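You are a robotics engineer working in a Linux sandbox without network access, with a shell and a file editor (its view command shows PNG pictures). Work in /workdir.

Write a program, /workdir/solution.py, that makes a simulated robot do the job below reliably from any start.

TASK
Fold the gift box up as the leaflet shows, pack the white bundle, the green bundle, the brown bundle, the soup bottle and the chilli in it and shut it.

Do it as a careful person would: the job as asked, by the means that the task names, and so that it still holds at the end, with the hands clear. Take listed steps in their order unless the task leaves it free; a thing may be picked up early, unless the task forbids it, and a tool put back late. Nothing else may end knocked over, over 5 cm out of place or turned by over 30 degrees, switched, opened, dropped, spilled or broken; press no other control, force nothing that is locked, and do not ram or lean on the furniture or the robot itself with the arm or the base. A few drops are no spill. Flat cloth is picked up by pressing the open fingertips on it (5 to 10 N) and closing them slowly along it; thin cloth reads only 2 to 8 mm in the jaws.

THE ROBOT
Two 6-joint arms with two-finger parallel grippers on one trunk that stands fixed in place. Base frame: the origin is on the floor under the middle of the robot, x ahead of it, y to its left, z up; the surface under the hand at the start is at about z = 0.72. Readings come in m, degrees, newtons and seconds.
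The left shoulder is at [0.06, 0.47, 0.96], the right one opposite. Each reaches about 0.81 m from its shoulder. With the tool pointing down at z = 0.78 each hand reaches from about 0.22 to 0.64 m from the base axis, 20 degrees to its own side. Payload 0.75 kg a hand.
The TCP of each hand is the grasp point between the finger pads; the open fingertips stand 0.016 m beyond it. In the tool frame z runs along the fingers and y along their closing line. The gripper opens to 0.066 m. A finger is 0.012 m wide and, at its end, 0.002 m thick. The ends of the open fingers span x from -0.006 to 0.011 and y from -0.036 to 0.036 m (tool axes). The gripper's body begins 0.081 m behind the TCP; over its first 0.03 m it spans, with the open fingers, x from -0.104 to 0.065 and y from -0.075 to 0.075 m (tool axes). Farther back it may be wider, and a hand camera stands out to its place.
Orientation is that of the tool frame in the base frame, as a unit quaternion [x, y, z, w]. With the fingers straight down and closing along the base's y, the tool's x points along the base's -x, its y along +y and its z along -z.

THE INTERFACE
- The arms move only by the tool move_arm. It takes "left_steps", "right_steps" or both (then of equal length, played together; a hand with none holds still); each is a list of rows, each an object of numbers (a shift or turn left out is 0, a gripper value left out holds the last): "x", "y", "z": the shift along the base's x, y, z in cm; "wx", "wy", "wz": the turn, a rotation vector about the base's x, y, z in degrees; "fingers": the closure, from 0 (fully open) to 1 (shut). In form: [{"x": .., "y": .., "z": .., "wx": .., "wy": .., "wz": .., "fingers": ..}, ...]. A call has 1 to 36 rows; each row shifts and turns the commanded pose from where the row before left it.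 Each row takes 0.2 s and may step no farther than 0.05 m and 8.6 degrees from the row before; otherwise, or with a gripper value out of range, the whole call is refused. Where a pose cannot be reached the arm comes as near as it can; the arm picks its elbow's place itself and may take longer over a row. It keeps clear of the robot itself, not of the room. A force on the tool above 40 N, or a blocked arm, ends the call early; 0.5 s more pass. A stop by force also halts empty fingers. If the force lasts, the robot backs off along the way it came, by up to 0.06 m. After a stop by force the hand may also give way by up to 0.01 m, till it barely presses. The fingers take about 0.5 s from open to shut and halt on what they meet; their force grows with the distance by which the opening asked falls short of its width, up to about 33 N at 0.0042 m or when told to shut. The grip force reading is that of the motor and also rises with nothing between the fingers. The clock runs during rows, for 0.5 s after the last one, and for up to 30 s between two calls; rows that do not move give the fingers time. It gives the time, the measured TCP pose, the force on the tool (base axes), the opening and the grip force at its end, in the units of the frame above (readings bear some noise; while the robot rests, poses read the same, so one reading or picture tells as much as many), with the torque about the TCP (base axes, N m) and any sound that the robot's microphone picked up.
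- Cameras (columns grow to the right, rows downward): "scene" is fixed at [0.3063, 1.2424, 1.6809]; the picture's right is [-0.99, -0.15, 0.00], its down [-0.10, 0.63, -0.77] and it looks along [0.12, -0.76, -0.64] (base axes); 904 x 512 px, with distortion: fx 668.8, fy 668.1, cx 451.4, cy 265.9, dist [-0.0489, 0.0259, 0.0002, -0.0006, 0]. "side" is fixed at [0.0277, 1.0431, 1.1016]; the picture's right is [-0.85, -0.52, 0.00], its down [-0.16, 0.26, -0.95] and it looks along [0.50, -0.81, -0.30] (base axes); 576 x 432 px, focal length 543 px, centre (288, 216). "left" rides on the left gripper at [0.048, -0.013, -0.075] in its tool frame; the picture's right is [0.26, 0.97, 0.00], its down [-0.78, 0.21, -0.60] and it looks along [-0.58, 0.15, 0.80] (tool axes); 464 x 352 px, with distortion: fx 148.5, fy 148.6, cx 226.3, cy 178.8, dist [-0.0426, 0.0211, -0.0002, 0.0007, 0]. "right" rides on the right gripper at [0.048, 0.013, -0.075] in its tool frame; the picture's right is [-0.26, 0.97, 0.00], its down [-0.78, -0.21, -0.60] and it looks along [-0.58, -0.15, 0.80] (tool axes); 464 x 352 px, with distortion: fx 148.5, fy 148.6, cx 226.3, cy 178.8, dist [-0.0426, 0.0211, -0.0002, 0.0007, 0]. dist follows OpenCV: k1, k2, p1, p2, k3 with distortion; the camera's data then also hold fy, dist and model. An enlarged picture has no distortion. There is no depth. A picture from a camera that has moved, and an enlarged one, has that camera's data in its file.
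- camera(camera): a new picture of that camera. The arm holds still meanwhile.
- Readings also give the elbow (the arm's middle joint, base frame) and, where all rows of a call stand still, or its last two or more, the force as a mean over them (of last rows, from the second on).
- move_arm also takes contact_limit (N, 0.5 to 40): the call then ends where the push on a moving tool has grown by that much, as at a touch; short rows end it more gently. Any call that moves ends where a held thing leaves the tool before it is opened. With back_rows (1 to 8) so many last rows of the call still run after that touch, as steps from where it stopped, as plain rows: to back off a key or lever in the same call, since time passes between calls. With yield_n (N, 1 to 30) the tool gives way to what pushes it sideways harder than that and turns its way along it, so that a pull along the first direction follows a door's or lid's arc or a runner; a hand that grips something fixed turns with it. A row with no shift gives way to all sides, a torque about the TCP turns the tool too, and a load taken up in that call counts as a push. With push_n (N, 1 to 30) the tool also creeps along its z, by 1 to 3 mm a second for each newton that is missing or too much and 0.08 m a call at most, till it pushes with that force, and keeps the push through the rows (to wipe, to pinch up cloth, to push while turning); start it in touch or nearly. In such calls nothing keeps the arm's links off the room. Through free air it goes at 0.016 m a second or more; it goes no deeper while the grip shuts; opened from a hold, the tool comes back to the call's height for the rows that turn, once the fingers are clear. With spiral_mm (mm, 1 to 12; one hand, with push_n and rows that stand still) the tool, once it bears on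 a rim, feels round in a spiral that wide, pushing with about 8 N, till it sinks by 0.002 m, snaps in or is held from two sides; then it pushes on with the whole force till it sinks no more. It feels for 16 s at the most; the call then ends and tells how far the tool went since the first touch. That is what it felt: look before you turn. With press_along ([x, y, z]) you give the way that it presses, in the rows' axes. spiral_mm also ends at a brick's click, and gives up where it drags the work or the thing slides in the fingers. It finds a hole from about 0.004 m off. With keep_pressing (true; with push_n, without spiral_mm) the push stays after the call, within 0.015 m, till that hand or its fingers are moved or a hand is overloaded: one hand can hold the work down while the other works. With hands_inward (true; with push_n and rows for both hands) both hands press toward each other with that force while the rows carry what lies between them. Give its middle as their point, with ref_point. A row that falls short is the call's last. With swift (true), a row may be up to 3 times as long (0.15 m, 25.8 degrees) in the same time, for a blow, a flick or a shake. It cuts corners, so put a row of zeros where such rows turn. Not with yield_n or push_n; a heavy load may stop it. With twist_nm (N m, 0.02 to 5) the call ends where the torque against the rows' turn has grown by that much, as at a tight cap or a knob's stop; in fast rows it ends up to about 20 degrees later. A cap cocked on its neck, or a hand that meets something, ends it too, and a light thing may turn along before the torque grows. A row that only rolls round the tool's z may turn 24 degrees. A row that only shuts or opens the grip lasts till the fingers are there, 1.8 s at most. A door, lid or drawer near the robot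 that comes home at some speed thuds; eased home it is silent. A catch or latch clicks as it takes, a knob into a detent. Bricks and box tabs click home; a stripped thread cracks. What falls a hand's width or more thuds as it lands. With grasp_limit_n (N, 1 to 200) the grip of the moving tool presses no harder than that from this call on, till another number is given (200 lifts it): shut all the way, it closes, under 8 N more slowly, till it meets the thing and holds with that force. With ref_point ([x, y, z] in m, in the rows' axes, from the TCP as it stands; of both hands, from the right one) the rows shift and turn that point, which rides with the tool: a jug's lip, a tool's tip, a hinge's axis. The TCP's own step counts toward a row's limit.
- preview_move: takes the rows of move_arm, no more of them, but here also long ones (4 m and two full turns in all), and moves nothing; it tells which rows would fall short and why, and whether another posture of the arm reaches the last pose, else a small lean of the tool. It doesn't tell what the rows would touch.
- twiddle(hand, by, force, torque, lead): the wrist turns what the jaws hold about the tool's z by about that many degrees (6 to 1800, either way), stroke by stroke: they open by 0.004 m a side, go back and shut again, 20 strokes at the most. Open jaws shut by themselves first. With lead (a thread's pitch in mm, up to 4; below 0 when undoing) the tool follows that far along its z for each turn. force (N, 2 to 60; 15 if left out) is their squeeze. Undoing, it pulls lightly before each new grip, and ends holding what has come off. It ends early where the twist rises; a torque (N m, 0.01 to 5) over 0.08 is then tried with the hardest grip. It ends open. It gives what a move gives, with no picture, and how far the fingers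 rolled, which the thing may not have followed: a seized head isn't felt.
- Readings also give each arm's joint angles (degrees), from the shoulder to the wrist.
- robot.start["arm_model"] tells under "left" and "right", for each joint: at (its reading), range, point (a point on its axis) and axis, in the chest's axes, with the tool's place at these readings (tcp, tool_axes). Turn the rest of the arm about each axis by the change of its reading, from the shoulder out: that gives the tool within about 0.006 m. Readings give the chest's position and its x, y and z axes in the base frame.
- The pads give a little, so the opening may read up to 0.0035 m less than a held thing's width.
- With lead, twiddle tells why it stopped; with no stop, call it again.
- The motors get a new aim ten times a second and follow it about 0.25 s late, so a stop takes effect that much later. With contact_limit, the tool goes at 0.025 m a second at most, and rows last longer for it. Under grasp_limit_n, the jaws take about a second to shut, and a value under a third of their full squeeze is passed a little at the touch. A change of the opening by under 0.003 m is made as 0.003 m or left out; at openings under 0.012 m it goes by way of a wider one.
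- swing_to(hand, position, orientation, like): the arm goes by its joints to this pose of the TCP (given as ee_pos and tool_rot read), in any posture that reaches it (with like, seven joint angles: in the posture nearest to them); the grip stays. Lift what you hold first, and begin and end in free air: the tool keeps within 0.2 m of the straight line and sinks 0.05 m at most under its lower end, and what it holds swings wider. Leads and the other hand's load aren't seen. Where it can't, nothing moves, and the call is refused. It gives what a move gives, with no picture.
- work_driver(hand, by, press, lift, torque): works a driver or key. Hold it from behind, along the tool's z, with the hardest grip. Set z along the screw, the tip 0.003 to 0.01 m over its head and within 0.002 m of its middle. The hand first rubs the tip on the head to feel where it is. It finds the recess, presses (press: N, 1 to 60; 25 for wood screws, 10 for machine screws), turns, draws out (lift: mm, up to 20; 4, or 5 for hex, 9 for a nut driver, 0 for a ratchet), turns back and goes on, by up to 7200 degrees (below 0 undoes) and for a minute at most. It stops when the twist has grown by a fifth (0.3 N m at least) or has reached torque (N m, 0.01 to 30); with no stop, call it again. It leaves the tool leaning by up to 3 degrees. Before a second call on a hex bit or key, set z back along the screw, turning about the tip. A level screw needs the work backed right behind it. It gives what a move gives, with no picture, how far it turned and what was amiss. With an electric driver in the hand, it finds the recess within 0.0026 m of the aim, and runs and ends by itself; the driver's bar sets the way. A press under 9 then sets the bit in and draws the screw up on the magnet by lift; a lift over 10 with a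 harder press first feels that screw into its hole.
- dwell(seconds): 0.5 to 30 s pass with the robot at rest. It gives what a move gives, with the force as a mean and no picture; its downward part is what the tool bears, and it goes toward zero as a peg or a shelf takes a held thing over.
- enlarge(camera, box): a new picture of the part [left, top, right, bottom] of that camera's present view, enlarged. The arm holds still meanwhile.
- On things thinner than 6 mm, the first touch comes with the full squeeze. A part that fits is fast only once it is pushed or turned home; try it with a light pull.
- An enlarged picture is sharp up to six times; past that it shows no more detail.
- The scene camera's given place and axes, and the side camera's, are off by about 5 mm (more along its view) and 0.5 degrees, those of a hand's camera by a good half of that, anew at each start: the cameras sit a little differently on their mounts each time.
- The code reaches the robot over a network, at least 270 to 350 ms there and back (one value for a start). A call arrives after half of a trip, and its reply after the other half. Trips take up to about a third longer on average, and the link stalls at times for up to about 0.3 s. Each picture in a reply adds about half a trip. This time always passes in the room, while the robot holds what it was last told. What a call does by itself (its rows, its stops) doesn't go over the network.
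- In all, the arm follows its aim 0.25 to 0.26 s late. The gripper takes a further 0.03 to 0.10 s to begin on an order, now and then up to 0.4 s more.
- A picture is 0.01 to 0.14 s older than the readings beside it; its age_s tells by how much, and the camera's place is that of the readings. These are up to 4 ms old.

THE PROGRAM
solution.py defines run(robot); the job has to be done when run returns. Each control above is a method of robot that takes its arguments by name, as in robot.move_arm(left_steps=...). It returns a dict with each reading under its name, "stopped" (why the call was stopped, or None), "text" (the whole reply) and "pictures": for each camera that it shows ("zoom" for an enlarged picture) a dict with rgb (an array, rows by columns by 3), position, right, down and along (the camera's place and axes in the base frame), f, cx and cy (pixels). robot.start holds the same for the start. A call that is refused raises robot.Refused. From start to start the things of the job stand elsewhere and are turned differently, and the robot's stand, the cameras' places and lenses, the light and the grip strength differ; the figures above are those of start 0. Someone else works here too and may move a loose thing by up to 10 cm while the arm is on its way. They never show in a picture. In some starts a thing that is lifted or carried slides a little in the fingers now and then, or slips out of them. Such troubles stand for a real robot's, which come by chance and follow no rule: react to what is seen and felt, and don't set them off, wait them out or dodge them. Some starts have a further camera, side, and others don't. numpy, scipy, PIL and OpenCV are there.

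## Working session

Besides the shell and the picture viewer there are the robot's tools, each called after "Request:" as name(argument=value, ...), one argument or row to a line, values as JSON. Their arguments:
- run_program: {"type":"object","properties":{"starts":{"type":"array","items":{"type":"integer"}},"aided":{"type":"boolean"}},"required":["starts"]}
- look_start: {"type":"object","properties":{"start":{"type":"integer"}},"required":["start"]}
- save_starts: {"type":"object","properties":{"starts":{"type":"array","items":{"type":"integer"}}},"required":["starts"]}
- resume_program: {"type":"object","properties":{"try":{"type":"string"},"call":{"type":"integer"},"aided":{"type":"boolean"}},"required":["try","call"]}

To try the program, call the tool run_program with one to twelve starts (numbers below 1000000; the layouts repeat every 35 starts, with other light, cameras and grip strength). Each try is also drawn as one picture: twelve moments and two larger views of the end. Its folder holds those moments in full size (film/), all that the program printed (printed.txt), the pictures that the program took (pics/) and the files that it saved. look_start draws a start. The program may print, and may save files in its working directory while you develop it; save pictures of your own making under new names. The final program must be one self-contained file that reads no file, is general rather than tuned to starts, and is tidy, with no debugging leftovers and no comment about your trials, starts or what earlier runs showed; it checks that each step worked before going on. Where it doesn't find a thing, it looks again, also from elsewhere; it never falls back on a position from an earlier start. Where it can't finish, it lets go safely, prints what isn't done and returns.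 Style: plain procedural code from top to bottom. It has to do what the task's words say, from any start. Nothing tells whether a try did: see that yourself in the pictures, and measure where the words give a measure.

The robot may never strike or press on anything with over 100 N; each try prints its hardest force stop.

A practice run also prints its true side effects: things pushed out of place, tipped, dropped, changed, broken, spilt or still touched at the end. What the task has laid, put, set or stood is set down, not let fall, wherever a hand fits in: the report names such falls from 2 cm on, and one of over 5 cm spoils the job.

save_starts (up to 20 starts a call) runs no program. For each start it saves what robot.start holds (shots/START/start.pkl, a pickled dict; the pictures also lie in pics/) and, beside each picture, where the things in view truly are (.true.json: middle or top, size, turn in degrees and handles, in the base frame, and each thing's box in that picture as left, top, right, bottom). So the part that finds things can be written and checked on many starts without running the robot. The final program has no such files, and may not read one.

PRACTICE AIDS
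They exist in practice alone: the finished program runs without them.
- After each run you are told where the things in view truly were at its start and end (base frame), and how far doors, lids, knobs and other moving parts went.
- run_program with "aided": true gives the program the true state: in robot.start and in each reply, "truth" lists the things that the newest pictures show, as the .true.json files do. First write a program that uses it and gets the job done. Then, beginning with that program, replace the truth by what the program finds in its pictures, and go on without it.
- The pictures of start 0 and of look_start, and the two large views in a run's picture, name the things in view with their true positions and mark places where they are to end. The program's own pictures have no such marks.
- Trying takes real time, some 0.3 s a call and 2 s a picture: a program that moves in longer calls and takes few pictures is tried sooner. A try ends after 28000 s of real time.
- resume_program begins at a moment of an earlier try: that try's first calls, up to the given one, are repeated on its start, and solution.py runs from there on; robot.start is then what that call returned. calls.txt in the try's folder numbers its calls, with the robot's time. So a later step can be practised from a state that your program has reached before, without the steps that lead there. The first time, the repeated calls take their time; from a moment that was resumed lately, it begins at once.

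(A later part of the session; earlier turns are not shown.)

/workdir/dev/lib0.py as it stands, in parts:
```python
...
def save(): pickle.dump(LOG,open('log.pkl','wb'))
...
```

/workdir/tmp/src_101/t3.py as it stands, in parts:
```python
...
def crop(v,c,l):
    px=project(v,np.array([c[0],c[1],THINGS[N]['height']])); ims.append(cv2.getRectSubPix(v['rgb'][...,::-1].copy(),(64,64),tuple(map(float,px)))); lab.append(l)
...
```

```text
truly, at the start (base frame, m): gift box middle [0.366, 0.159, 0.721], turned 23.0 degrees; white bundle middle [0.544, -0.19, 0.73], turned 97.0 degrees; gift box inside top [0.365, 0.16, 0.723], turned 23.0 degrees; green bundle middle [0.352, -0.169, 0.73], turned -40.0 degrees; brown bundle middle [0.381, -0.38, 0.73], turned 87.0 degrees; soup bottle middle [0.466, -0.219, 0.732], turned -100.0 degrees; chilli middle [0.521, -0.347, 0.733], turned -7.0 degrees; gift box left front ear middle [0.291, 0.009, 0.721], turned to -0.0 degrees (shut 90.0, open 0.0); gift box front wall middle [0.409, 0.059, 0.721], turned to -0.0 degrees (shut 90.0, open 0.0); gift box wall top middle [0.42, 0.032, 0.721], turned to -0.0 degrees (shut 90.0, open 0.0); gift box inner wall middle [0.432, 0.005, 0.721], turned to -0.0 degrees (shut 90.0, open 0.0); gift box left side middle [0.248, 0.108, 0.721], turned to 0.0 degrees (shut 90.0, open 0.0); gift box right front ear middle [0.526, 0.11, 0.721], turned to -0.0 degrees (shut 90.0, open 0.0); gift box right side middle [0.484, 0.209, 0.721], turned to 0.0 degrees (shut 90.0, open 0.0); gift box left back ear middle [0.206, 0.207, 0.721], turned to 0.0 degrees (shut 90.0, open 0.0); gift box back wall middle [0.324, 0.258, 0.721], turned to -0.0 degrees (shut 90.0, open 0.0)
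truly, at the end (base frame, m): gift box middle [0.402, -0.06, 0.721], turned 1.0 degrees; white bundle middle [0.401, -0.104, 0.733], turned -179.0 degrees; gift box inside top [0.402, -0.058, 0.723], turned 1.0 degrees; green bundle middle [0.402, -0.076, 0.733], turned 1.0 degrees; brown bundle middle [0.402, -0.046, 0.733], turned 1.0 degrees; soup bottle middle [0.427, -0.011, 0.735], turned 1.0 degrees; chilli middle [0.349, -0.011, 0.736], turned 55.0 degrees; gift box wall top middle [0.404, -0.138, 0.775], turned to 87.8 degrees (shut 90.0, open 0.0); gift box front wall middle [0.404, -0.142, 0.748], turned to 89.5 degrees (shut 90.0, open 0.0); gift box left front ear middle [0.332, -0.14, 0.748], turned to 89.6 degrees (shut 90.0, open 0.0); gift box inner wall middle [0.404, -0.134, 0.749], turned to 91.4 degrees (shut 90.0, open 0.0); gift box lid flap middle [0.404, -0.13, 0.747], turned to 86.3 degrees (shut 90.0, open 0.0); gift box right front ear middle [0.476, -0.136, 0.748], turned to 89.6 degrees (shut 90.0, open 0.0); gift box lid middle [0.402, -0.053, 0.772], turned to 93.6 degrees (shut 90.0, open 0.0); gift box left side middle [0.3, -0.062, 0.748], turned to 89.5 degrees (shut 90.0, open 0.0); gift box left lid wing middle [0.306, -0.058, 0.751], turned to 92.8 degrees (shut 90.0, open 0.0)
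truly, parts that move: gift box left front ear turns from 90 (shut) to 0 (open) degrees: -0 at the start, -57.7 to 157.4 on the way, 89.6 at the end; gift box front wall turns from 90 (shut) to 0 (open) degrees: -0 at the start, -0.1 to 90.5 on the way, 89.5 at the end; gift box wall top turns from 90 (shut) to 0 (open) degrees: -0 at the start, -0.3 to 97.3 on the way, 87.8 at the end; gift box inner wall turns from 90 (shut) to 0 (open) degrees: -0 at the start, -0 to 110.3 on the way, 91.4 at the end; gift box left side turns from 90 (shut) to 0 (open) degrees: 0 at the start, 0 to 154.4 on the way, 89.5 at the end; gift box right front ear turns from 90 (shut) to 0 (open) degrees: -0 at the start, -77.3 to 156.8 on the way, 89.6 at the end; gift box right side turns from 90 (shut) to 0 (open) degrees: 0 at the start, 0 to 160.6 on the way, 89.5 at the end; gift box left back ear turns from 90 (shut) to 0 (open) degrees: 0 at the start, -57.6 to 156.3 on the way, 89.5 at the end
The box is folded, packed and shut.

start 43000: the program ran to its end; ended at 2040 s after 851 calls; force stops 0; side effects: none; picture: runs/101_start43000/film.png
truly, at the start (base frame, m): gift box middle [0.375, 0.244, 0.721], turned -28.0 degrees; white bundle middle [0.474, -0.02, 0.73], turned -1.0 degrees; gift box inside top [0.376, 0.245, 0.723], turned -28.0 degrees; green bundle middle [0.573, -0.14, 0.73], turned -113.0 degrees; brown bundle middle [0.313, -0.274, 0.73], turned 71.0 degrees; soup bottle middle [0.409, -0.213, 0.732], turned -126.0 degrees; chilli middle [0.358, -0.079, 0.733], turned -1.0 degrees; gift box wall top middle [0.311, 0.121, 0.721], turned to -0.0 degrees (shut 90.0, open 0.0); gift box front wall middle [0.325, 0.148, 0.721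], turned to -0.0 degrees (shut 90.0, open 0.0); gift box inner wall middle [0.297, 0.095, 0.721], turned to -0.0 degrees (shut 90.0, open 0.0); gift box right front ear middle [0.438, 0.089, 0.721], turned to -0.0 degrees (shut 90.0, open 0.0); gift box left front ear middle [0.212, 0.208, 0.721], turned to -0.0 degrees (shut 90.0, open 0.0); gift box right side middle [0.488, 0.184, 0.721], turned to 0.0 degrees (shut 90.0, open 0.0); gift box left side middle [0.262, 0.303, 0.721], turned to 0.0 degrees (shut 90.0, open 0.0); gift box back wall middle [0.425, 0.34, 0.721], turned to -0.0 degrees (shut 90.0, open 0.0); gift box right back ear middle [0.538, 0.279, 0.721], turned to 0.0 degrees (shut 90.0, open 0.0)
truly, at the end (base frame, m): gift box middle [0.407, -0.067, 0.721], turned 1.0 degrees; white bundle middle [0.406, -0.114, 0.733], turned 2.0 degrees; green bundle middle [0.403, -0.084, 0.733], turned 1.0 degrees; brown bundle middle [0.407, -0.057, 0.733], turned 180.0 degrees; soup bottle middle [0.432, -0.02, 0.735], turned 0.0 degrees; chilli middle [0.35, -0.016, 0.736], turned -121.0 degrees; gift box wall top middle [0.408, -0.146, 0.774], turned to 91.3 degrees (shut 90.0, open 0.0); gift box left front ear middle [0.336, -0.147, 0.748], turned to 89.6 degrees (shut 90.0, open 0.0); gift box front wall middle [0.408, -0.149, 0.748], turned to 89.5 degrees (shut 90.0, open 0.0); gift box inner wall middle [0.408, -0.142, 0.748], turned to 87.9 degrees (shut 90.0, open 0.0); gift box lid flap middle [0.408, -0.138, 0.746], turned to 86.9 degrees (shut 90.0, open 0.0); gift box right front ear middle [0.481, -0.144, 0.748], turned to 89.6 degrees (shut 90.0, open 0.0); gift box lid middle [0.407, -0.062, 0.771], turned to 93.1 degrees (shut 90.0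, open 0.0); gift box left side middle [0.305, -0.069, 0.748], turned to 89.5 degrees (shut 90.0, open 0.0); gift box left lid wing middle [0.31, -0.066, 0.751], turned to 92.0 degrees (shut 90.0, open 0.0); gift box right lid wing middle [0.503, -0.062, 0.751], turned to 91.6 degrees (shut 90.0, open 0.0)
truly, parts that move: gift box wall top turns from 90 (shut) to 0 (open) degrees: -0 at the start, -0 to 98 on the way, 91.3 at the end; gift box front wall turns from 90 (shut) to 0 (open) degrees: -0 at the start, -0.1 to 90.5 on the way, 89.5 at the end; gift box inner wall turns from 90 (shut) to 0 (open) degrees: -0 at the start, -0 to 109.8 on the way, 87.9 at the end; gift box right front ear turns from 90 (shut) to 0 (open) degrees: -0 at the start, -77.1 to 155.2 on the way, 89.6 at the end; gift box left front ear turns from 90 (shut) to 0 (open) degrees: -0 at the start, -64.6 to 156.9 on the way, 89.6 at the end; gift box right side turns from 90 (shut) to 0 (open) degrees: 0 at the start, 0 to 160.5 on the way, 89.5 at the end; gift box left side turns from 90 (shut) to 0 (open) degrees: 0 at the start, 0 to 156.6 on the way, 89.5 at the end; gift box back wall turns from 90 (shut) to 0 (open) degrees: -0 at the start, -0.5 to 90.5 on the way, 89.2 at the end
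The box is folded, packed and shut.

start 44017: the program ran to its end; ended at 1970 s after 853 calls; force stops 0; side effects: none; picture: runs/101_start44017/film.png
truly, at the start (base frame, m): gift box middle [0.405, 0.254, 0.721], turned -19.0 degrees; white bundle middle [0.377, -0.002, 0.73], turned -5.0 degrees; gift box inside top [0.406, 0.255, 0.723], turned -19.0 degrees; green bundle middle [0.401, -0.067, 0.73], turned 8.0 degrees; brown bundle middle [0.386, -0.208, 0.73], turned -123.0 degrees; soup bottle middle [0.556, -0.115, 0.732], turned 123.0 degrees; chilli middle [0.498, -0.236, 0.733], turned 4.0 degrees; gift box front wall middle [0.369, 0.152, 0.721], turned to -0.0 degrees (shut 90.0, open 0.0); gift box wall top middle [0.359, 0.124, 0.721], turned to -0.0 degrees (shut 90.0, open 0.0); gift box inner wall middle [0.35, 0.096, 0.721], turned to -0.0 degrees (shut 90.0, open 0.0); gift box left front ear middle [0.249, 0.195, 0.721], turned to -0.0 degrees (shut 90.0, open 0.0); gift box left side middle [0.284, 0.296, 0.721], turned to 0.0 degrees (shut 90.0, open 0.0); gift box right front ear middle [0.49, 0.11, 0.721], turned to -0.0 degrees (shut 90.0, open 0.0); gift box right side middle [0.526, 0.211, 0.721], turned to 0.0 degrees (shut 90.0, open 0.0); gift box back wall middle [0.441, 0.356, 0.721], turned to -0.0 degrees (shut 90.0, open 0.0); gift box left back ear middle [0.32, 0.398, 0.721], turned to 0.0 degrees (shut 90.0, open 0.0)
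truly, at the end (base frame, m): gift box middle [0.401, -0.065, 0.721], turned -2.0 degrees; white bundle middle [0.399, -0.112, 0.733], turned -1.0 degrees; green bundle middle [0.401, -0.082, 0.733], turned 178.0 degrees; brown bundle middle [0.402, -0.055, 0.733], turned -4.0 degrees; soup bottle middle [0.43, -0.018, 0.735], turned -2.0 degrees; chilli middle [0.35, -0.012, 0.736], turned 62.0 degrees; gift box wall top middle [0.399, -0.144, 0.775], turned to 89.9 degrees (shut 90.0, open 0.0); gift box front wall middle [0.399, -0.147, 0.748], turned to 89.5 degrees (shut 90.0, open 0.0); gift box left front ear middle [0.326, -0.142, 0.748], turned to 89.6 degrees (shut 90.0, open 0.0); gift box inner wall middle [0.399, -0.14, 0.748], turned to 89.3 degrees (shut 90.0, open 0.0); gift box lid flap middle [0.399, -0.136, 0.746], turned to 86.6 degrees (shut 90.0, open 0.0); gift box right front ear middle [0.471, -0.145, 0.748], turned to 89.6 degrees (shut 90.0, open 0.0); gift box lid middle [0.401, -0.059, 0.771], turned to 93.4 degrees (shut 90.0, open 0.0); gift box left side middle [0.299, -0.062, 0.748], turned to 89.6 degrees (shut 90.0, open 0.0); gift box left lid wing middle [0.305, -0.059, 0.751], turned to 92.6 degrees (shut 90.0, open 0.0); gift box right lid wing middle [0.497, -0.064, 0.751], turned to 92.7 degrees (shut 90.0, open 0.0)
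truly, parts that move: gift box front wall turns from 90 (shut) to 0 (open) degrees: -0 at the start, -0.1 to 90.5 on the way, 89.5 at the end; gift box wall top turns from 90 (shut) to 0 (open) degrees: -0 at the start, -0 to 97.9 on the way, 89.9 at the end; gift box inner wall turns from 90 (shut) to 0 (open) degrees: -0 at the start, -0 to 109.3 on the way, 89.3 at the end; gift box left front ear turns from 90 (shut) to 0 (open) degrees: -0 at the start, -68.9 to 155.4 on the way, 89.6 at the end; gift box left side turns from 90 (shut) to 0 (open) degrees: 0 at the start, 0 to 157.9 on the way, 89.6 at the end; gift box right front ear turns from 90 (shut) to 0 (open) degrees: -0 at the start, -76.7 to 153 on the way, 89.6 at the end; gift box right side turns from 90 (shut) to 0 (open) degrees: 0 at the start, 0 to 160.4 on the way, 89.6 at the end; gift box back wall turns from 90 (shut) to 0 (open) degrees: -0 at the start, -0.5 to 90.5 on the way, 89.1 at the end
The box is folded, packed and shut.

start 45001: the program ran to its end; ended at 2003 s after 834 calls; force stops 0; side effects: none; picture: runs/101_start45001/film.png
truly, at the start (base frame, m): gift box middle [0.378, 0.389, 0.721], turned 34.0 degrees; white bundle middle [0.371, 0.118, 0.73], turned -17.0 degrees; gift box inside top [0.377, 0.391, 0.723], turned 34.0 degrees; green bundle middle [0.275, 0.032, 0.73], turned -5.0 degrees; brown bundle middle [0.32, -0.131, 0.73], turned 10.0 degrees; soup bottle middle [0.532, -0.007, 0.732], turned 10.0 degrees; chilli middle [0.518, 0.16, 0.733], turned -131.0 degrees; gift box left side middle [0.272, 0.317, 0.721], turned to 0.0 degrees (shut 90.0, open 0.0); gift box left front ear middle [0.332, 0.228, 0.721], turned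 to -0.0 degrees (shut 90.0, open 0.0); gift box front wall middle [0.439, 0.3, 0.721], turned to -0.0 degrees (shut 90.0, open 0.0); gift box left back ear middle [0.212, 0.406, 0.721], turned to 0.0 degrees (shut 90.0, open 0.0); gift box back wall middle [0.317, 0.479, 0.721], turned to -0.0 degrees (shut 90.0, open 0.0); gift box wall top middle [0.455, 0.275, 0.721], turned to -0.0 degrees (shut 90.0, open 0.0); gift box inner wall middle [0.472, 0.251, 0.721], turned to -0.0 degrees (shut 90.0, open 0.0); gift box right side middle [0.484, 0.461, 0.721], turned to 0.0 degrees (shut 90.0, open 0.0); gift box left lid wing middle [0.16, 0.501, 0.721], turned to 0.0 degrees (shut 90.0, open 0.0)
truly, at the end (base frame, m): gift box middle [0.4, -0.057, 0.721], turned 0.0 degrees; white bundle middle [0.397, -0.108, 0.733], turned -1.0 degrees; gift box inside top [0.4, -0.056, 0.723], turned 0.0 degrees; green bundle middle [0.397, -0.074, 0.733], turned 0.0 degrees; brown bundle middle [0.4, -0.045, 0.733], turned 179.0 degrees; soup bottle middle [0.431, -0.009, 0.735], turned 180.0 degrees; chilli middle [0.349, -0.005, 0.736], turned -44.0 degrees; gift box wall top middle [0.4, -0.136, 0.775], turned to 88.3 degrees (shut 90.0, open 0.0); gift box front wall middle [0.4, -0.139, 0.748], turned to 89.5 degrees (shut 90.0, open 0.0); gift box left front ear middle [0.327, -0.136, 0.748], turned to 89.6 degrees (shut 90.0, open 0.0); gift box lid flap middle [0.4, -0.128, 0.754], turned to 87.8 degrees (shut 90.0, open 0.0); gift box inner wall middle [0.4, -0.132, 0.749], turned to 90.9 degrees (shut 90.0, open 0.0); gift box right front ear middle [0.472, -0.136, 0.748], turned to 89.6 degrees (shut 90.0, open 0.0); gift box lid middle [0.4, -0.05, 0.775],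 turned to 91.9 degrees (shut 90.0, open 0.0); gift box left lid wing middle [0.303, -0.054, 0.755], turned to 91.8 degrees (shut 90.0, open 0.0); gift box left side middle [0.298, -0.057, 0.748], turned to 89.5 degrees (shut 90.0, open 0.0)
truly, parts that move: gift box left side turns from 90 (shut) to 0 (open) degrees: 0 at the start, 0 to 156.6 on the way, 89.5 at the end; gift box left front ear turns from 90 (shut) to 0 (open) degrees: -0 at the start, -64.8 to 154.8 on the way, 89.6 at the end; gift box front wall turns from 90 (shut) to 0 (open) degrees: -0 at the start, -0.1 to 90.5 on the way, 89.5 at the end; gift box left back ear turns from 90 (shut) to 0 (open) degrees: 0 at the start, -64.8 to 157.6 on the way, 89.5 at the end; gift box back wall turns from 90 (shut) to 0 (open) degrees: -0 at the start, -1.2 to 90.5 on the way, 87.6 at the end; gift box wall top turns from 90 (shut) to 0 (open) degrees: -0 at the start, -0.1 to 97.9 on the way, 88.3 at the end; gift box inner wall turns from 90 (shut) to 0 (open) degrees: -0 at the start, -0 to 110.1 on the way, 90.9 at the end; gift box right side turns from 90 (shut) to 0 (open) degrees: 0 at the start, 0 to 160.6 on the way, 89.5 at the end
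The box is folded, packed and shut.

start 46018: the program ran to its end; ended at 1873 s after 814 calls; force stops 0; side effects: none; picture: runs/101_start46018/film.png
truly, at the start (base frame, m): gift box middle [0.407, 0.265, 0.721], turned 8.0 degrees; white bundle middle [0.462, -0.062, 0.73], turned 5.0 degrees; gift box inside top [0.407, 0.267, 0.723], turned 8.0 degrees; green bundle middle [0.365, -0.124, 0.73], turned -3.0 degrees; brown bundle middle [0.368, -0.178, 0.73], turned 0.0 degrees; soup bottle middle [0.472, -0.278, 0.732], turned 117.0 degrees; chilli middle [0.554, -0.131, 0.733], turned -104.0 degrees; gift box front wall middle [0.422, 0.158, 0.721], turned to -0.0 degrees (shut 90.0, open 0.0); gift box wall top middle [0.426, 0.128, 0.721], turned to -0.0 degrees (shut 90.0, open 0.0); gift box left front ear middle [0.295, 0.141, 0.721], turned to -0.0 degrees (shut 90.0, open 0.0); gift box left side middle [0.28, 0.247, 0.721], turned to 0.0 degrees (shut 90.0, open 0.0); gift box inner wall middle [0.43, 0.099, 0.721], turned to -0.0 degrees (shut 90.0, open 0.0); gift box right front ear middle [0.549, 0.177, 0.721], turned to -0.0 degrees (shut 90.0, open 0.0); gift box back wall middle [0.392, 0.372, 0.721], turned to -0.0 degrees (shut 90.0, open 0.0); gift box right side middle [0.534, 0.283, 0.721], turned to 0.0 degrees (shut 90.0, open 0.0); gift box left back ear middle [0.265, 0.354, 0.721], turned to 0.0 degrees (shut 90.0, open 0.0)
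truly, at the end (base frame, m): gift box middle [0.403, -0.064, 0.721], turned -1.0 degrees; white bundle middle [0.401, -0.112, 0.733], turned 177.0 degrees; gift box inside top [0.403, -0.063, 0.723], turned -1.0 degrees; green bundle middle [0.4, -0.082, 0.733], turned -1.0 degrees; brown bundle middle [0.402, -0.053, 0.733], turned -2.0 degrees; soup bottle middle [0.432, -0.016, 0.735], turned 179.0 degrees; chilli middle [0.352, -0.011, 0.736], turned -104.0 degrees; gift box wall top middle [0.401, -0.143, 0.775], turned to 88.3 degrees (shut 90.0, open 0.0); gift box front wall middle [0.401, -0.146, 0.748], turned to 89.5 degrees (shut 90.0, open 0.0); gift box left front ear middle [0.329, -0.141, 0.748], turned to 89.6 degrees (shut 90.0, open 0.0); gift box inner wall middle [0.401, -0.139, 0.749], turned to 91.0 degrees (shut 90.0, open 0.0); gift box lid flap middle [0.401, -0.136, 0.747], turned to 88.1 degrees (shut 90.0, open 0.0); gift box right front ear middle [0.474, -0.144, 0.748], turned to 89.6 degrees (shut 90.0, open 0.0); gift box lid middle [0.403, -0.059, 0.772], turned to 92.1 degrees (shut 90.0, open 0.0); gift box left lid wing middle [0.306, -0.06, 0.751], turned to 91.7 degrees (shut 90.0, open 0.0); gift box left side middle [0.301, -0.062, 0.748], turned to 89.6 degrees (shut 90.0, open 0.0)
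truly, parts that move: gift box front wall turns from 90 (shut) to 0 (open) degrees: -0 at the start, -0.1 to 90.5 on the way, 89.5 at the end; gift box wall top turns from 90 (shut) to 0 (open) degrees: -0 at the start, -0.3 to 97.9 on the way, 88.3 at the end; gift box left front ear turns from 90 (shut) to 0 (open) degrees: -0 at the start, -64.8 to 153.4 on the way, 89.6 at the end; gift box left side turns from 90 (shut) to 0 (open) degrees: 0 at the start, 0 to 156.6 on the way, 89.6 at the end; gift box inner wall turns from 90 (shut) to 0 (open) degrees: -0 at the start, -0 to 110.1 on the way, 91 at the end; gift box right front ear turns from 90 (shut) to 0 (open) degrees: -0 at the start, -77.3 to 155.3 on the way, 89.6 at the end; gift box back wall turns from 90 (shut) to 0 (open) degrees: -0 at the start, -0.2 to 90.5 on the way, 90 at the end; gift box right side turns from 90 (shut) to 0 (open) degrees: 0 at the start, 0 to 160.6 on the way, 89.5 at the end
The box is folded, packed and shut.

start 47002: the program ran to its end; ended at 1962 s after 835 calls; force stops 0; side effects: none; picture: runs/101_start47002/film.png
truly, at the start (base frame, m): gift box middle [0.377, 0.375, 0.721], turned -21.0 degrees; white bundle middle [0.436, 0.134, 0.73], turned -178.0 degrees; gift box inside top [0.377, 0.377, 0.723], turned -21.0 degrees; green bundle middle [0.408, 0.062, 0.73], turned -2.0 degrees; brown bundle middle [0.497, -0.035, 0.73], turned 157.0 degrees; soup bottle middle [0.336, -0.116, 0.732], turned 38.0 degrees; chilli middle [0.544, 0.204, 0.733], turned -15.0 degrees; gift box back wall middle [0.415, 0.477, 0.721], turned to -0.0 degrees (shut 90.0, open 0.0); gift box front wall middle [0.339, 0.274, 0.721], turned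 to -0.0 degrees (shut 90.0, open 0.0); gift box left side middle [0.257, 0.42, 0.721], turned to 0.0 degrees (shut 90.0, open 0.0); gift box right side middle [0.497, 0.33, 0.721], turned to 0.0 degrees (shut 90.0, open 0.0); gift box inner wall middle [0.318, 0.218, 0.721], turned to -0.0 degrees (shut 90.0, open 0.0); gift box wall top middle [0.328, 0.246, 0.721], turned to -0.0 degrees (shut 90.0, open 0.0); gift box left back ear middle [0.295, 0.521, 0.721], turned to 0.0 degrees (shut 90.0, open 0.0); gift box right back ear middle [0.534, 0.431, 0.721], turned to 0.0 degrees (shut 90.0, open 0.0); gift box left front ear middle [0.219, 0.319, 0.721], turned to -0.0 degrees (shut 90.0, open 0.0)
truly, at the end (base frame, m): gift box middle [0.403, -0.063, 0.721], turned -1.0 degrees; white bundle middle [0.406, -0.113, 0.733], turned 0.0 degrees; gift box inside top [0.404, -0.061, 0.723], turned -1.0 degrees; green bundle middle [0.402, -0.082, 0.733], turned 0.0 degrees; brown bundle middle [0.405, -0.049, 0.733], turned 180.0 degrees; soup bottle middle [0.433, -0.015, 0.735], turned -180.0 degrees; chilli middle [0.352, -0.012, 0.736], turned 74.0 degrees; gift box wall top middle [0.402, -0.142, 0.775], turned to 90.3 degrees (shut 90.0, open 0.0); gift box front wall middle [0.402, -0.145, 0.748], turned to 89.5 degrees (shut 90.0, open 0.0); gift box left front ear middle [0.33, -0.14, 0.748], turned to 89.6 degrees (shut 90.0, open 0.0); gift box lid flap middle [0.402, -0.133, 0.755], turned to 88.1 degrees (shut 90.0, open 0.0); gift box inner wall middle [0.402, -0.138, 0.748], turned to 89.0 degrees (shut 90.0, open 0.0); gift box right front ear middle [0.475, -0.143, 0.748], turned to 89.6 degrees (shut 90.0, open 0.0); gift box lid middle [0.404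, -0.056, 0.776], turned to 91.5 degrees (shut 90.0, open 0.0); gift box left lid wing middle [0.307, -0.058, 0.755], turned to 91.4 degrees (shut 90.0, open 0.0); gift box left side middle [0.302, -0.062, 0.748], turned to 89.5 degrees (shut 90.0, open 0.0)
truly, parts that move: gift box back wall turns from 90 (shut) to 0 (open) degrees: -0 at the start, -1.1 to 90.5 on the way, 87.5 at the end; gift box front wall turns from 90 (shut) to 0 (open) degrees: -0 at the start, -0.1 to 90.5 on the way, 89.5 at the end; gift box left side turns from 90 (shut) to 0 (open) degrees: 0 at the start, 0 to 157.4 on the way, 89.5 at the end; gift box right side turns from 90 (shut) to 0 (open) degrees: 0 at the start, 0 to 160.6 on the way, 89.5 at the end; gift box inner wall turns from 90 (shut) to 0 (open) degrees: -0 at the start, -0 to 110.8 on the way, 89 at the end; gift box wall top turns from 90 (shut) to 0 (open) degrees: -0 at the start, -0.3 to 97.3 on the way, 90.3 at the end; gift box left back ear turns from 90 (shut) to 0 (open) degrees: 0 at the start, -67.1 to 157 on the way, 89.5 at the end; gift box right back ear turns from 90 (shut) to 0 (open) degrees: 0 at the start, -77.4 to 153.6 on the way, 89.5 at the end
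The box is folded, packed and shut.
```

```bash
cd /workdir && ls runs/101_start47002/film | tr '\n' ' '; python3 - <<'E'
from PIL import Image, ImageDraw
import glob
S=[26041,37032,38014,39033,40017,41000,42018,43000,44017,45001,46018,47002]
W,H=480,330
im=Image.new("RGB",(W*4,H*3))
for i,s in enumerate(S):
    f=sorted(glob.glob(f"runs/101_start{s}/film/*"))
    f=[x for x in f if x.endswith((".png",".jpg"))]
    p=Image.open(f[11] if len(f)>11 else f[-1]).convert("RGB")
    w,h=p.size
    p=p.crop((int(w*.25),int(h*.1),int(w*.75),int(h*.1)+int(w*.5*H/W))).resize((W,H))
    ImageDraw.Draw(p).text((5,5),str(s),fill=(0,0,255))
    im.paste(p,((i%4)*W,(i//4)*H))
im.save("tmp/ends101.png")
E
md5sum solution.py runs/101_start47002/solution.py; cat runs/101_*/printed.txt | sort | uniq -c; grep -n "open(\|pickle\|truth\|import " solution.py
```

```text
00_0s.png 01_52s.png 02_108s.png 03_192s.png 04_310s.png 05_440s.png 06_678s.png 07_912s.png 08_1133s.png 09_1399s.png 10_1645s.png 11_1962s.png b430b29c227c12e22966fca85f40dfc8  solution.py
b430b29c227c12e22966fca85f40dfc8  runs/101_start47002/solution.py
     12 The box is folded, packed and shut.
7:import itertools
8:import re
10:import cv2
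11:import numpy as np
12:from scipy.optimize import least_squares
13:from scipy.spatial.transform import Rotation
```

View /workdir/tmp/ends101.png

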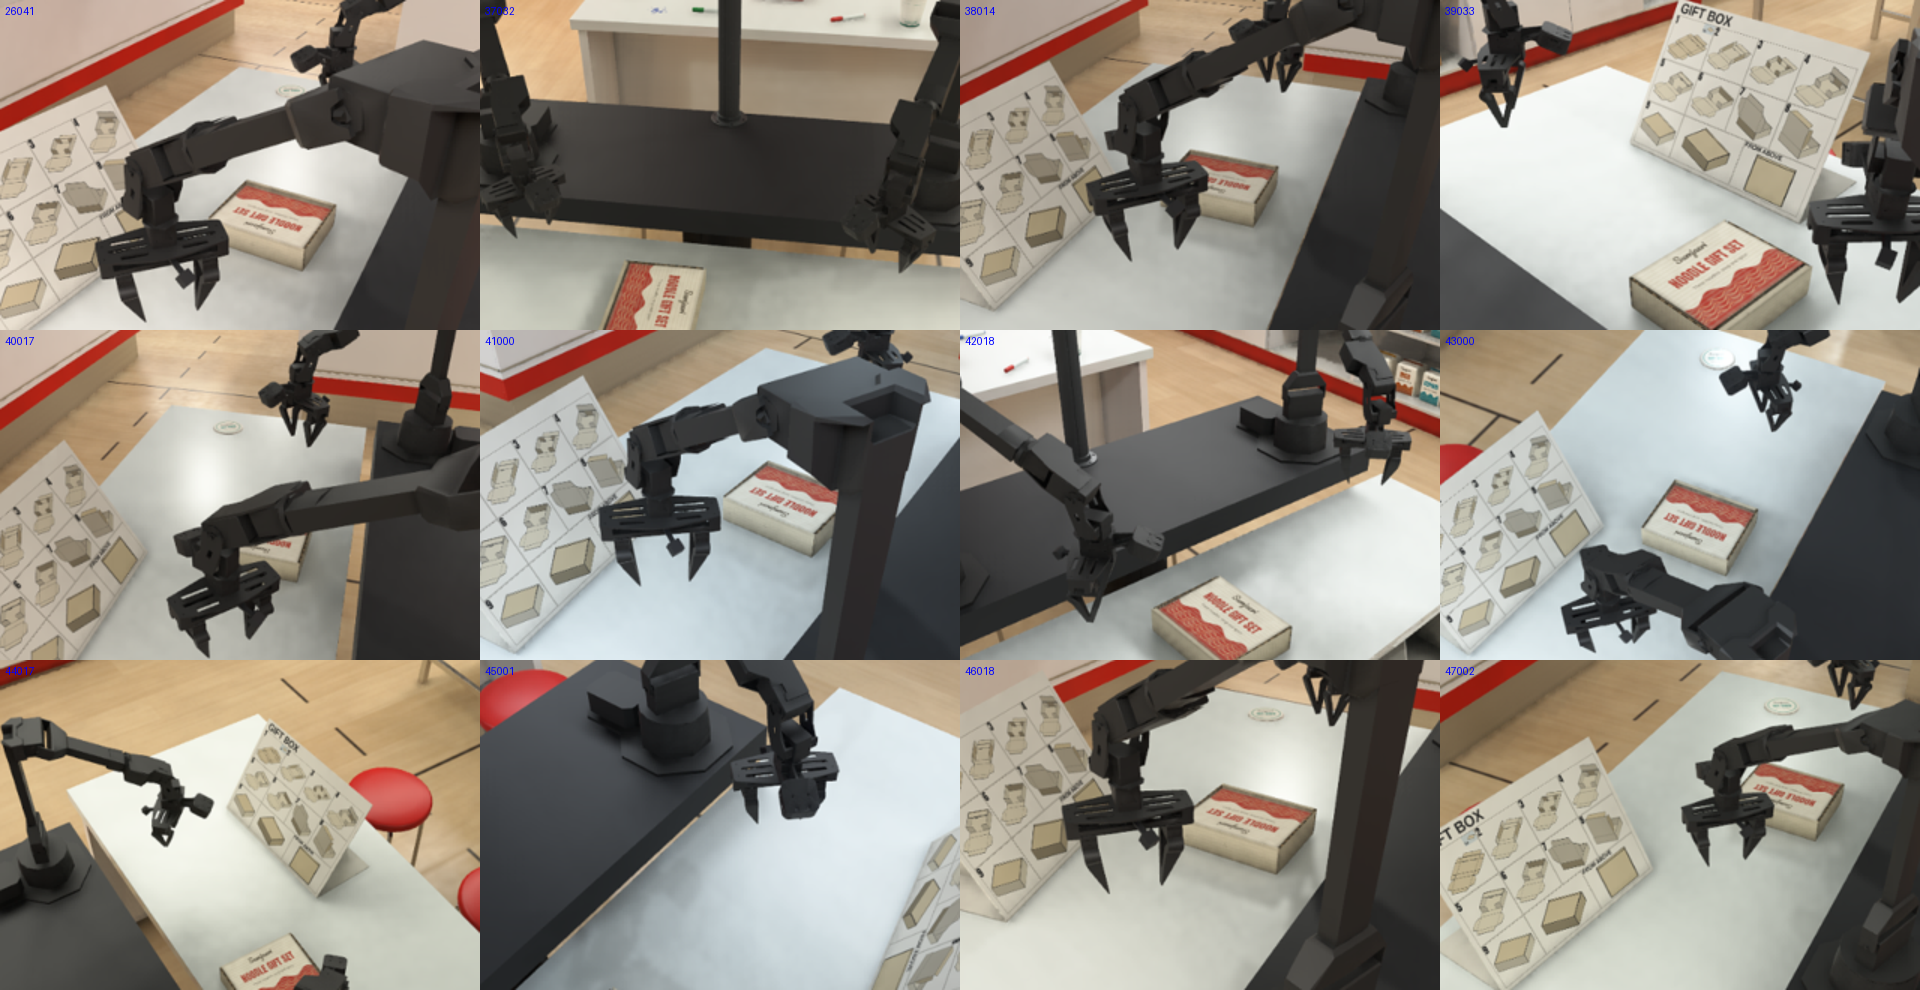

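Request:
run_program(
  starts=[48020,49003,50021,51006,52024,53006,54024,55006,56025,57007,58024,59009],
)

```text
start 48020: the program ran to its end; ended at 1963 s after 835 calls; force stops 0; side effects: none; picture: runs/102_start48020/film.png
truly, at the start (base frame, m): gift box middle [0.428, 0.296, 0.721], turned -25.0 degrees; white bundle middle [0.436, -0.002, 0.73], turned -22.0 degrees; gift box inside top [0.429, 0.297, 0.723], turned -25.0 degrees; green bundle middle [0.61, -0.14, 0.73], turned -101.0 degrees; brown bundle middle [0.433, -0.108, 0.73], turned 0.0 degrees; soup bottle middle [0.397, -0.23, 0.732], turned -173.0 degrees; chilli middle [0.51, -0.209, 0.733], turned -7.0 degrees; gift box inner wall middle [0.359, 0.143, 0.721], turned to -0.0 degrees (shut 90.0, open 0.0); gift box wall top middle [0.371, 0.17, 0.721], turned to -0.0 degrees (shut 90.0, open 0.0); gift box front wall middle [0.383, 0.197, 0.721], turned to -0.0 degrees (shut 90.0, open 0.0); gift box left front ear middle [0.267, 0.251, 0.721], turned to -0.0 degrees (shut 90.0, open 0.0); gift box right front ear middle [0.5, 0.145, 0.721], turned to -0.0 degrees (shut 90.0, open 0.0); gift box left side middle [0.312, 0.349, 0.721], turned to 0.0 degrees (shut 90.0, open 0.0); gift box right side middle [0.545, 0.242, 0.721], turned to 0.0 degrees (shut 90.0, open 0.0); gift box back wall middle [0.473, 0.394, 0.721], turned to -0.0 degrees (shut 90.0, open 0.0); gift box left back ear middle [0.357, 0.447, 0.721], turned to 0.0 degrees (shut 90.0, open 0.0)
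truly, at the end (base frame, m): gift box middle [0.404, -0.063, 0.721], turned -1.0 degrees; white bundle middle [0.403, -0.11, 0.733], turned -1.0 degrees; gift box inside top [0.404, -0.062, 0.723], turned -1.0 degrees; green bundle middle [0.401, -0.082, 0.733], turned 0.0 degrees; brown bundle middle [0.403, -0.051, 0.733], turned -2.0 degrees; soup bottle middle [0.429, -0.015, 0.735], turned -2.0 degrees; chilli middle [0.351, -0.01, 0.736], turned 54.0 degrees; gift box wall top middle [0.402, -0.142, 0.775], turned to 88.8 degrees (shut 90.0, open 0.0); gift box front wall middle [0.402, -0.145, 0.748], turned to 89.5 degrees (shut 90.0, open 0.0); gift box left front ear middle [0.33, -0.141, 0.748], turned to 89.6 degrees (shut 90.0, open 0.0); gift box inner wall middle [0.402, -0.138, 0.749], turned to 90.4 degrees (shut 90.0, open 0.0); gift box lid flap middle [0.403, -0.135, 0.746], turned to 88.1 degrees (shut 90.0, open 0.0); gift box right front ear middle [0.475, -0.143, 0.748], turned to 89.6 degrees (shut 90.0, open 0.0); gift box lid middle [0.404, -0.059, 0.771], turned to 92.2 degrees (shut 90.0, open 0.0); gift box left lid wing middle [0.307, -0.06, 0.751], turned to 90.9 degrees (shut 90.0, open 0.0); gift box left side middle [0.302, -0.062, 0.748], turned to 89.5 degrees (shut 90.0, open 0.0)
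truly, parts that move: gift box inner wall turns from 90 (shut) to 0 (open) degrees: -0 at the start, -0 to 108.9 on the way, 90.4 at the end; gift box wall top turns from 90 (shut) to 0 (open) degrees: -0 at the start, -0.1 to 97.6 on the way, 88.8 at the end; gift box front wall turns from 90 (shut) to 0 (open) degrees: -0 at the start, -0.1 to 90.5 on the way, 89.5 at the end; gift box left front ear turns from 90 (shut) to 0 (open) degrees: -0 at the start, -68.1 to 155.2 on the way, 89.6 at the end; gift box right front ear turns from 90 (shut) to 0 (open) degrees: -0 at the start, -76.7 to 154.9 on the way, 89.6 at the end; gift box left side turns from 90 (shut) to 0 (open) degrees: 0 at the start, 0 to 157.6 on the way, 89.5 at the end; gift box right side turns from 90 (shut) to 0 (open) degrees: 0 at the start, 0 to 160.4 on the way, 89.5 at the end; gift box back wall turns from 90 (shut) to 0 (open) degrees: -0 at the start, -0.6 to 90.5 on the way, 90.2 at the end
The box is folded, packed and shut.

start 49003: the program ran to its end; ended at 2146 s after 897 calls; force stops 0; side effects: none; picture: runs/102_start49003/film.png
truly, at the start (base frame, m): gift box middle [0.444, 0.152, 0.721], turned 18.0 degrees; white bundle middle [0.369, -0.107, 0.73], turned 6.0 degrees; gift box inside top [0.444, 0.153, 0.723], turned 18.0 degrees; green bundle middle [0.426, -0.221, 0.73], turned 30.0 degrees; brown bundle middle [0.512, -0.363, 0.73], turned 178.0 degrees; soup bottle middle [0.59, -0.063, 0.732], turned -156.0 degrees; chilli middle [0.703, -0.207, 0.733], turned 43.0 degrees; gift box left side middle [0.322, 0.113, 0.721], turned to 0.0 degrees (shut 90.0, open 0.0); gift box front wall middle [0.477, 0.049, 0.721], turned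 to -0.0 degrees (shut 90.0, open 0.0); gift box left front ear middle [0.354, 0.011, 0.721], turned to -0.0 degrees (shut 90.0, open 0.0); gift box back wall middle [0.411, 0.255, 0.721], turned to -0.0 degrees (shut 90.0, open 0.0); gift box left back ear middle [0.29, 0.216, 0.721], turned to 0.0 degrees (shut 90.0, open 0.0); gift box wall top middle [0.486, 0.02, 0.721], turned to -0.0 degrees (shut 90.0, open 0.0); gift box inner wall middle [0.495, -0.008, 0.721], turned to -0.0 degrees (shut 90.0, open 0.0); gift box right side middle [0.566, 0.19, 0.721], turned to 0.0 degrees (shut 90.0, open 0.0); gift box right front ear middle [0.599, 0.088, 0.721], turned to -0.0 degrees (shut 90.0, open 0.0)
truly, at the end (base frame, m): gift box middle [0.399, -0.058, 0.721], turned -1.0 degrees; white bundle middle [0.401, -0.106, 0.733], turned 179.0 degrees; gift box inside top [0.399, -0.056, 0.723], turned -1.0 degrees; green bundle middle [0.398, -0.079, 0.733], turned -180.0 degrees; brown bundle middle [0.399, -0.045, 0.733], turned 179.0 degrees; soup bottle middle [0.43, -0.01, 0.735], turned -1.0 degrees; chilli middle [0.349, -0.005, 0.736], turned -170.0 degrees; gift box wall top middle [0.398, -0.136, 0.775], turned to 89.3 degrees (shut 90.0, open 0.0); gift box front wall middle [0.398, -0.14, 0.748], turned to 89.5 degrees (shut 90.0, open 0.0); gift box left front ear middle [0.326, -0.135, 0.748], turned to 89.6 degrees (shut 90.0, open 0.0); gift box lid flap middle [0.398, -0.128, 0.755], turned to 88.0 degrees (shut 90.0, open 0.0); gift box inner wall middle [0.398, -0.132, 0.749], turned to 89.9 degrees (shut 90.0, open 0.0); gift box right front ear middle [0.471, -0.137, 0.748], turned to 89.6 degrees (shut 90.0, open 0.0); gift box lid middle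 [0.399, -0.05, 0.776], turned to 91.6 degrees (shut 90.0, open 0.0); gift box left lid wing middle [0.303, -0.053, 0.755], turned to 93.3 degrees (shut 90.0, open 0.0); gift box left side middle [0.298, -0.056, 0.748], turned to 89.5 degrees (shut 90.0, open 0.0)
truly, parts that move: gift box left side turns from 90 (shut) to 0 (open) degrees: 0 at the start, 0 to 157.7 on the way, 89.5 at the end; gift box front wall turns from 90 (shut) to 0 (open) degrees: -0 at the start, -0.1 to 90.5 on the way, 89.5 at the end; gift box left front ear turns from 90 (shut) to 0 (open) degrees: -0 at the start, -68.1 to 153.8 on the way, 89.6 at the end; gift box back wall turns from 90 (shut) to 0 (open) degrees: -0 at the start, -0.7 to 90.5 on the way, 87.6 at the end; gift box left back ear turns from 90 (shut) to 0 (open) degrees: 0 at the start, -68.1 to 157 on the way, 89.5 at the end; gift box wall top turns from 90 (shut) to 0 (open) degrees: -0 at the start, -0.3 to 97.8 on the way, 89.3 at the end; gift box inner wall turns from 90 (shut) to 0 (open) degrees: -0 at the start, -0 to 110.4 on the way, 89.9 at the end; gift box right side turns from 90 (shut) to 0 (open) degrees: 0 at the start, 0 to 160.5 on the way, 89.5 at the end
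The box is folded, packed and shut.

start 50021: the program ran to its end; ended at 2011 s after 892 calls; force stops 0; side effects: none; picture: runs/102_start50021/film.png
truly, at the start (base frame, m): gift box middle [0.362, 0.225, 0.721], turned 11.0 degrees; white bundle middle [0.358, -0.005, 0.73], turned -174.0 degrees; gift box inside top [0.362, 0.227, 0.723], turned 11.0 degrees; green bundle middle [0.661, -0.142, 0.73], turned -67.0 degrees; brown bundle middle [0.318, -0.183, 0.73], turned 136.0 degrees; soup bottle middle [0.479, -0.271, 0.732], turned -27.0 degrees; chilli middle [0.432, -0.08, 0.733], turned 82.0 degrees; gift box front wall middle [0.382, 0.119, 0.721], turned to -0.0 degrees (shut 90.0, open 0.0); gift box wall top middle [0.387, 0.089, 0.721], turned to -0.0 degrees (shut 90.0, open 0.0); gift box right side middle [0.488, 0.248, 0.721], turned to 0.0 degrees (shut 90.0, open 0.0); gift box left side middle [0.236, 0.202, 0.721], turned to 0.0 degrees (shut 90.0, open 0.0); gift box inner wall middle [0.393, 0.06, 0.721], turned to -0.0 degrees (shut 90.0, open 0.0); gift box back wall middle [0.342, 0.331, 0.721], turned to -0.0 degrees (shut 90.0, open 0.0); gift box right front ear middle [0.507, 0.143, 0.721], turned to -0.0 degrees (shut 90.0, open 0.0); gift box left front ear middle [0.256, 0.096, 0.721], turned to -0.0 degrees (shut 90.0, open 0.0); gift box right back ear middle [0.468, 0.354, 0.721], turned to 0.0 degrees (shut 90.0, open 0.0)
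truly, at the end (base frame, m): gift box middle [0.395, -0.065, 0.721], turned 0.0 degrees; white bundle middle [0.392, -0.11, 0.733], turned -1.0 degrees; gift box inside top [0.395, -0.063, 0.723], turned 0.0 degrees; green bundle middle [0.393, -0.082, 0.734], turned -1.0 degrees; brown bundle middle [0.392, -0.052, 0.733], turned 179.0 degrees; soup bottle middle [0.422, -0.015, 0.735], turned 0.0 degrees; chilli middle [0.343, -0.012, 0.736], turned 142.0 degrees; gift box wall top middle [0.394, -0.143, 0.775], turned to 88.3 degrees (shut 90.0, open 0.0); gift box front wall middle [0.394, -0.147, 0.748], turned to 89.5 degrees (shut 90.0, open 0.0); gift box left front ear middle [0.322, -0.143, 0.748], turned to 89.6 degrees (shut 90.0, open 0.0); gift box inner wall middle [0.394, -0.14, 0.749], turned to 91.0 degrees (shut 90.0, open 0.0); gift box lid flap middle [0.394, -0.135, 0.748], turned to 86.9 degrees (shut 90.0, open 0.0); gift box right front ear middle [0.467, -0.144, 0.748], turned to 89.6 degrees (shut 90.0, open 0.0); gift box lid middle [0.395, -0.058, 0.773], turned to 93.1 degrees (shut 90.0, open 0.0); gift box left lid wing middle [0.298, -0.061, 0.752], turned to 91.3 degrees (shut 90.0, open 0.0); gift box left side middle [0.293, -0.064, 0.748], turned to 89.5 degrees (shut 90.0, open 0.0)
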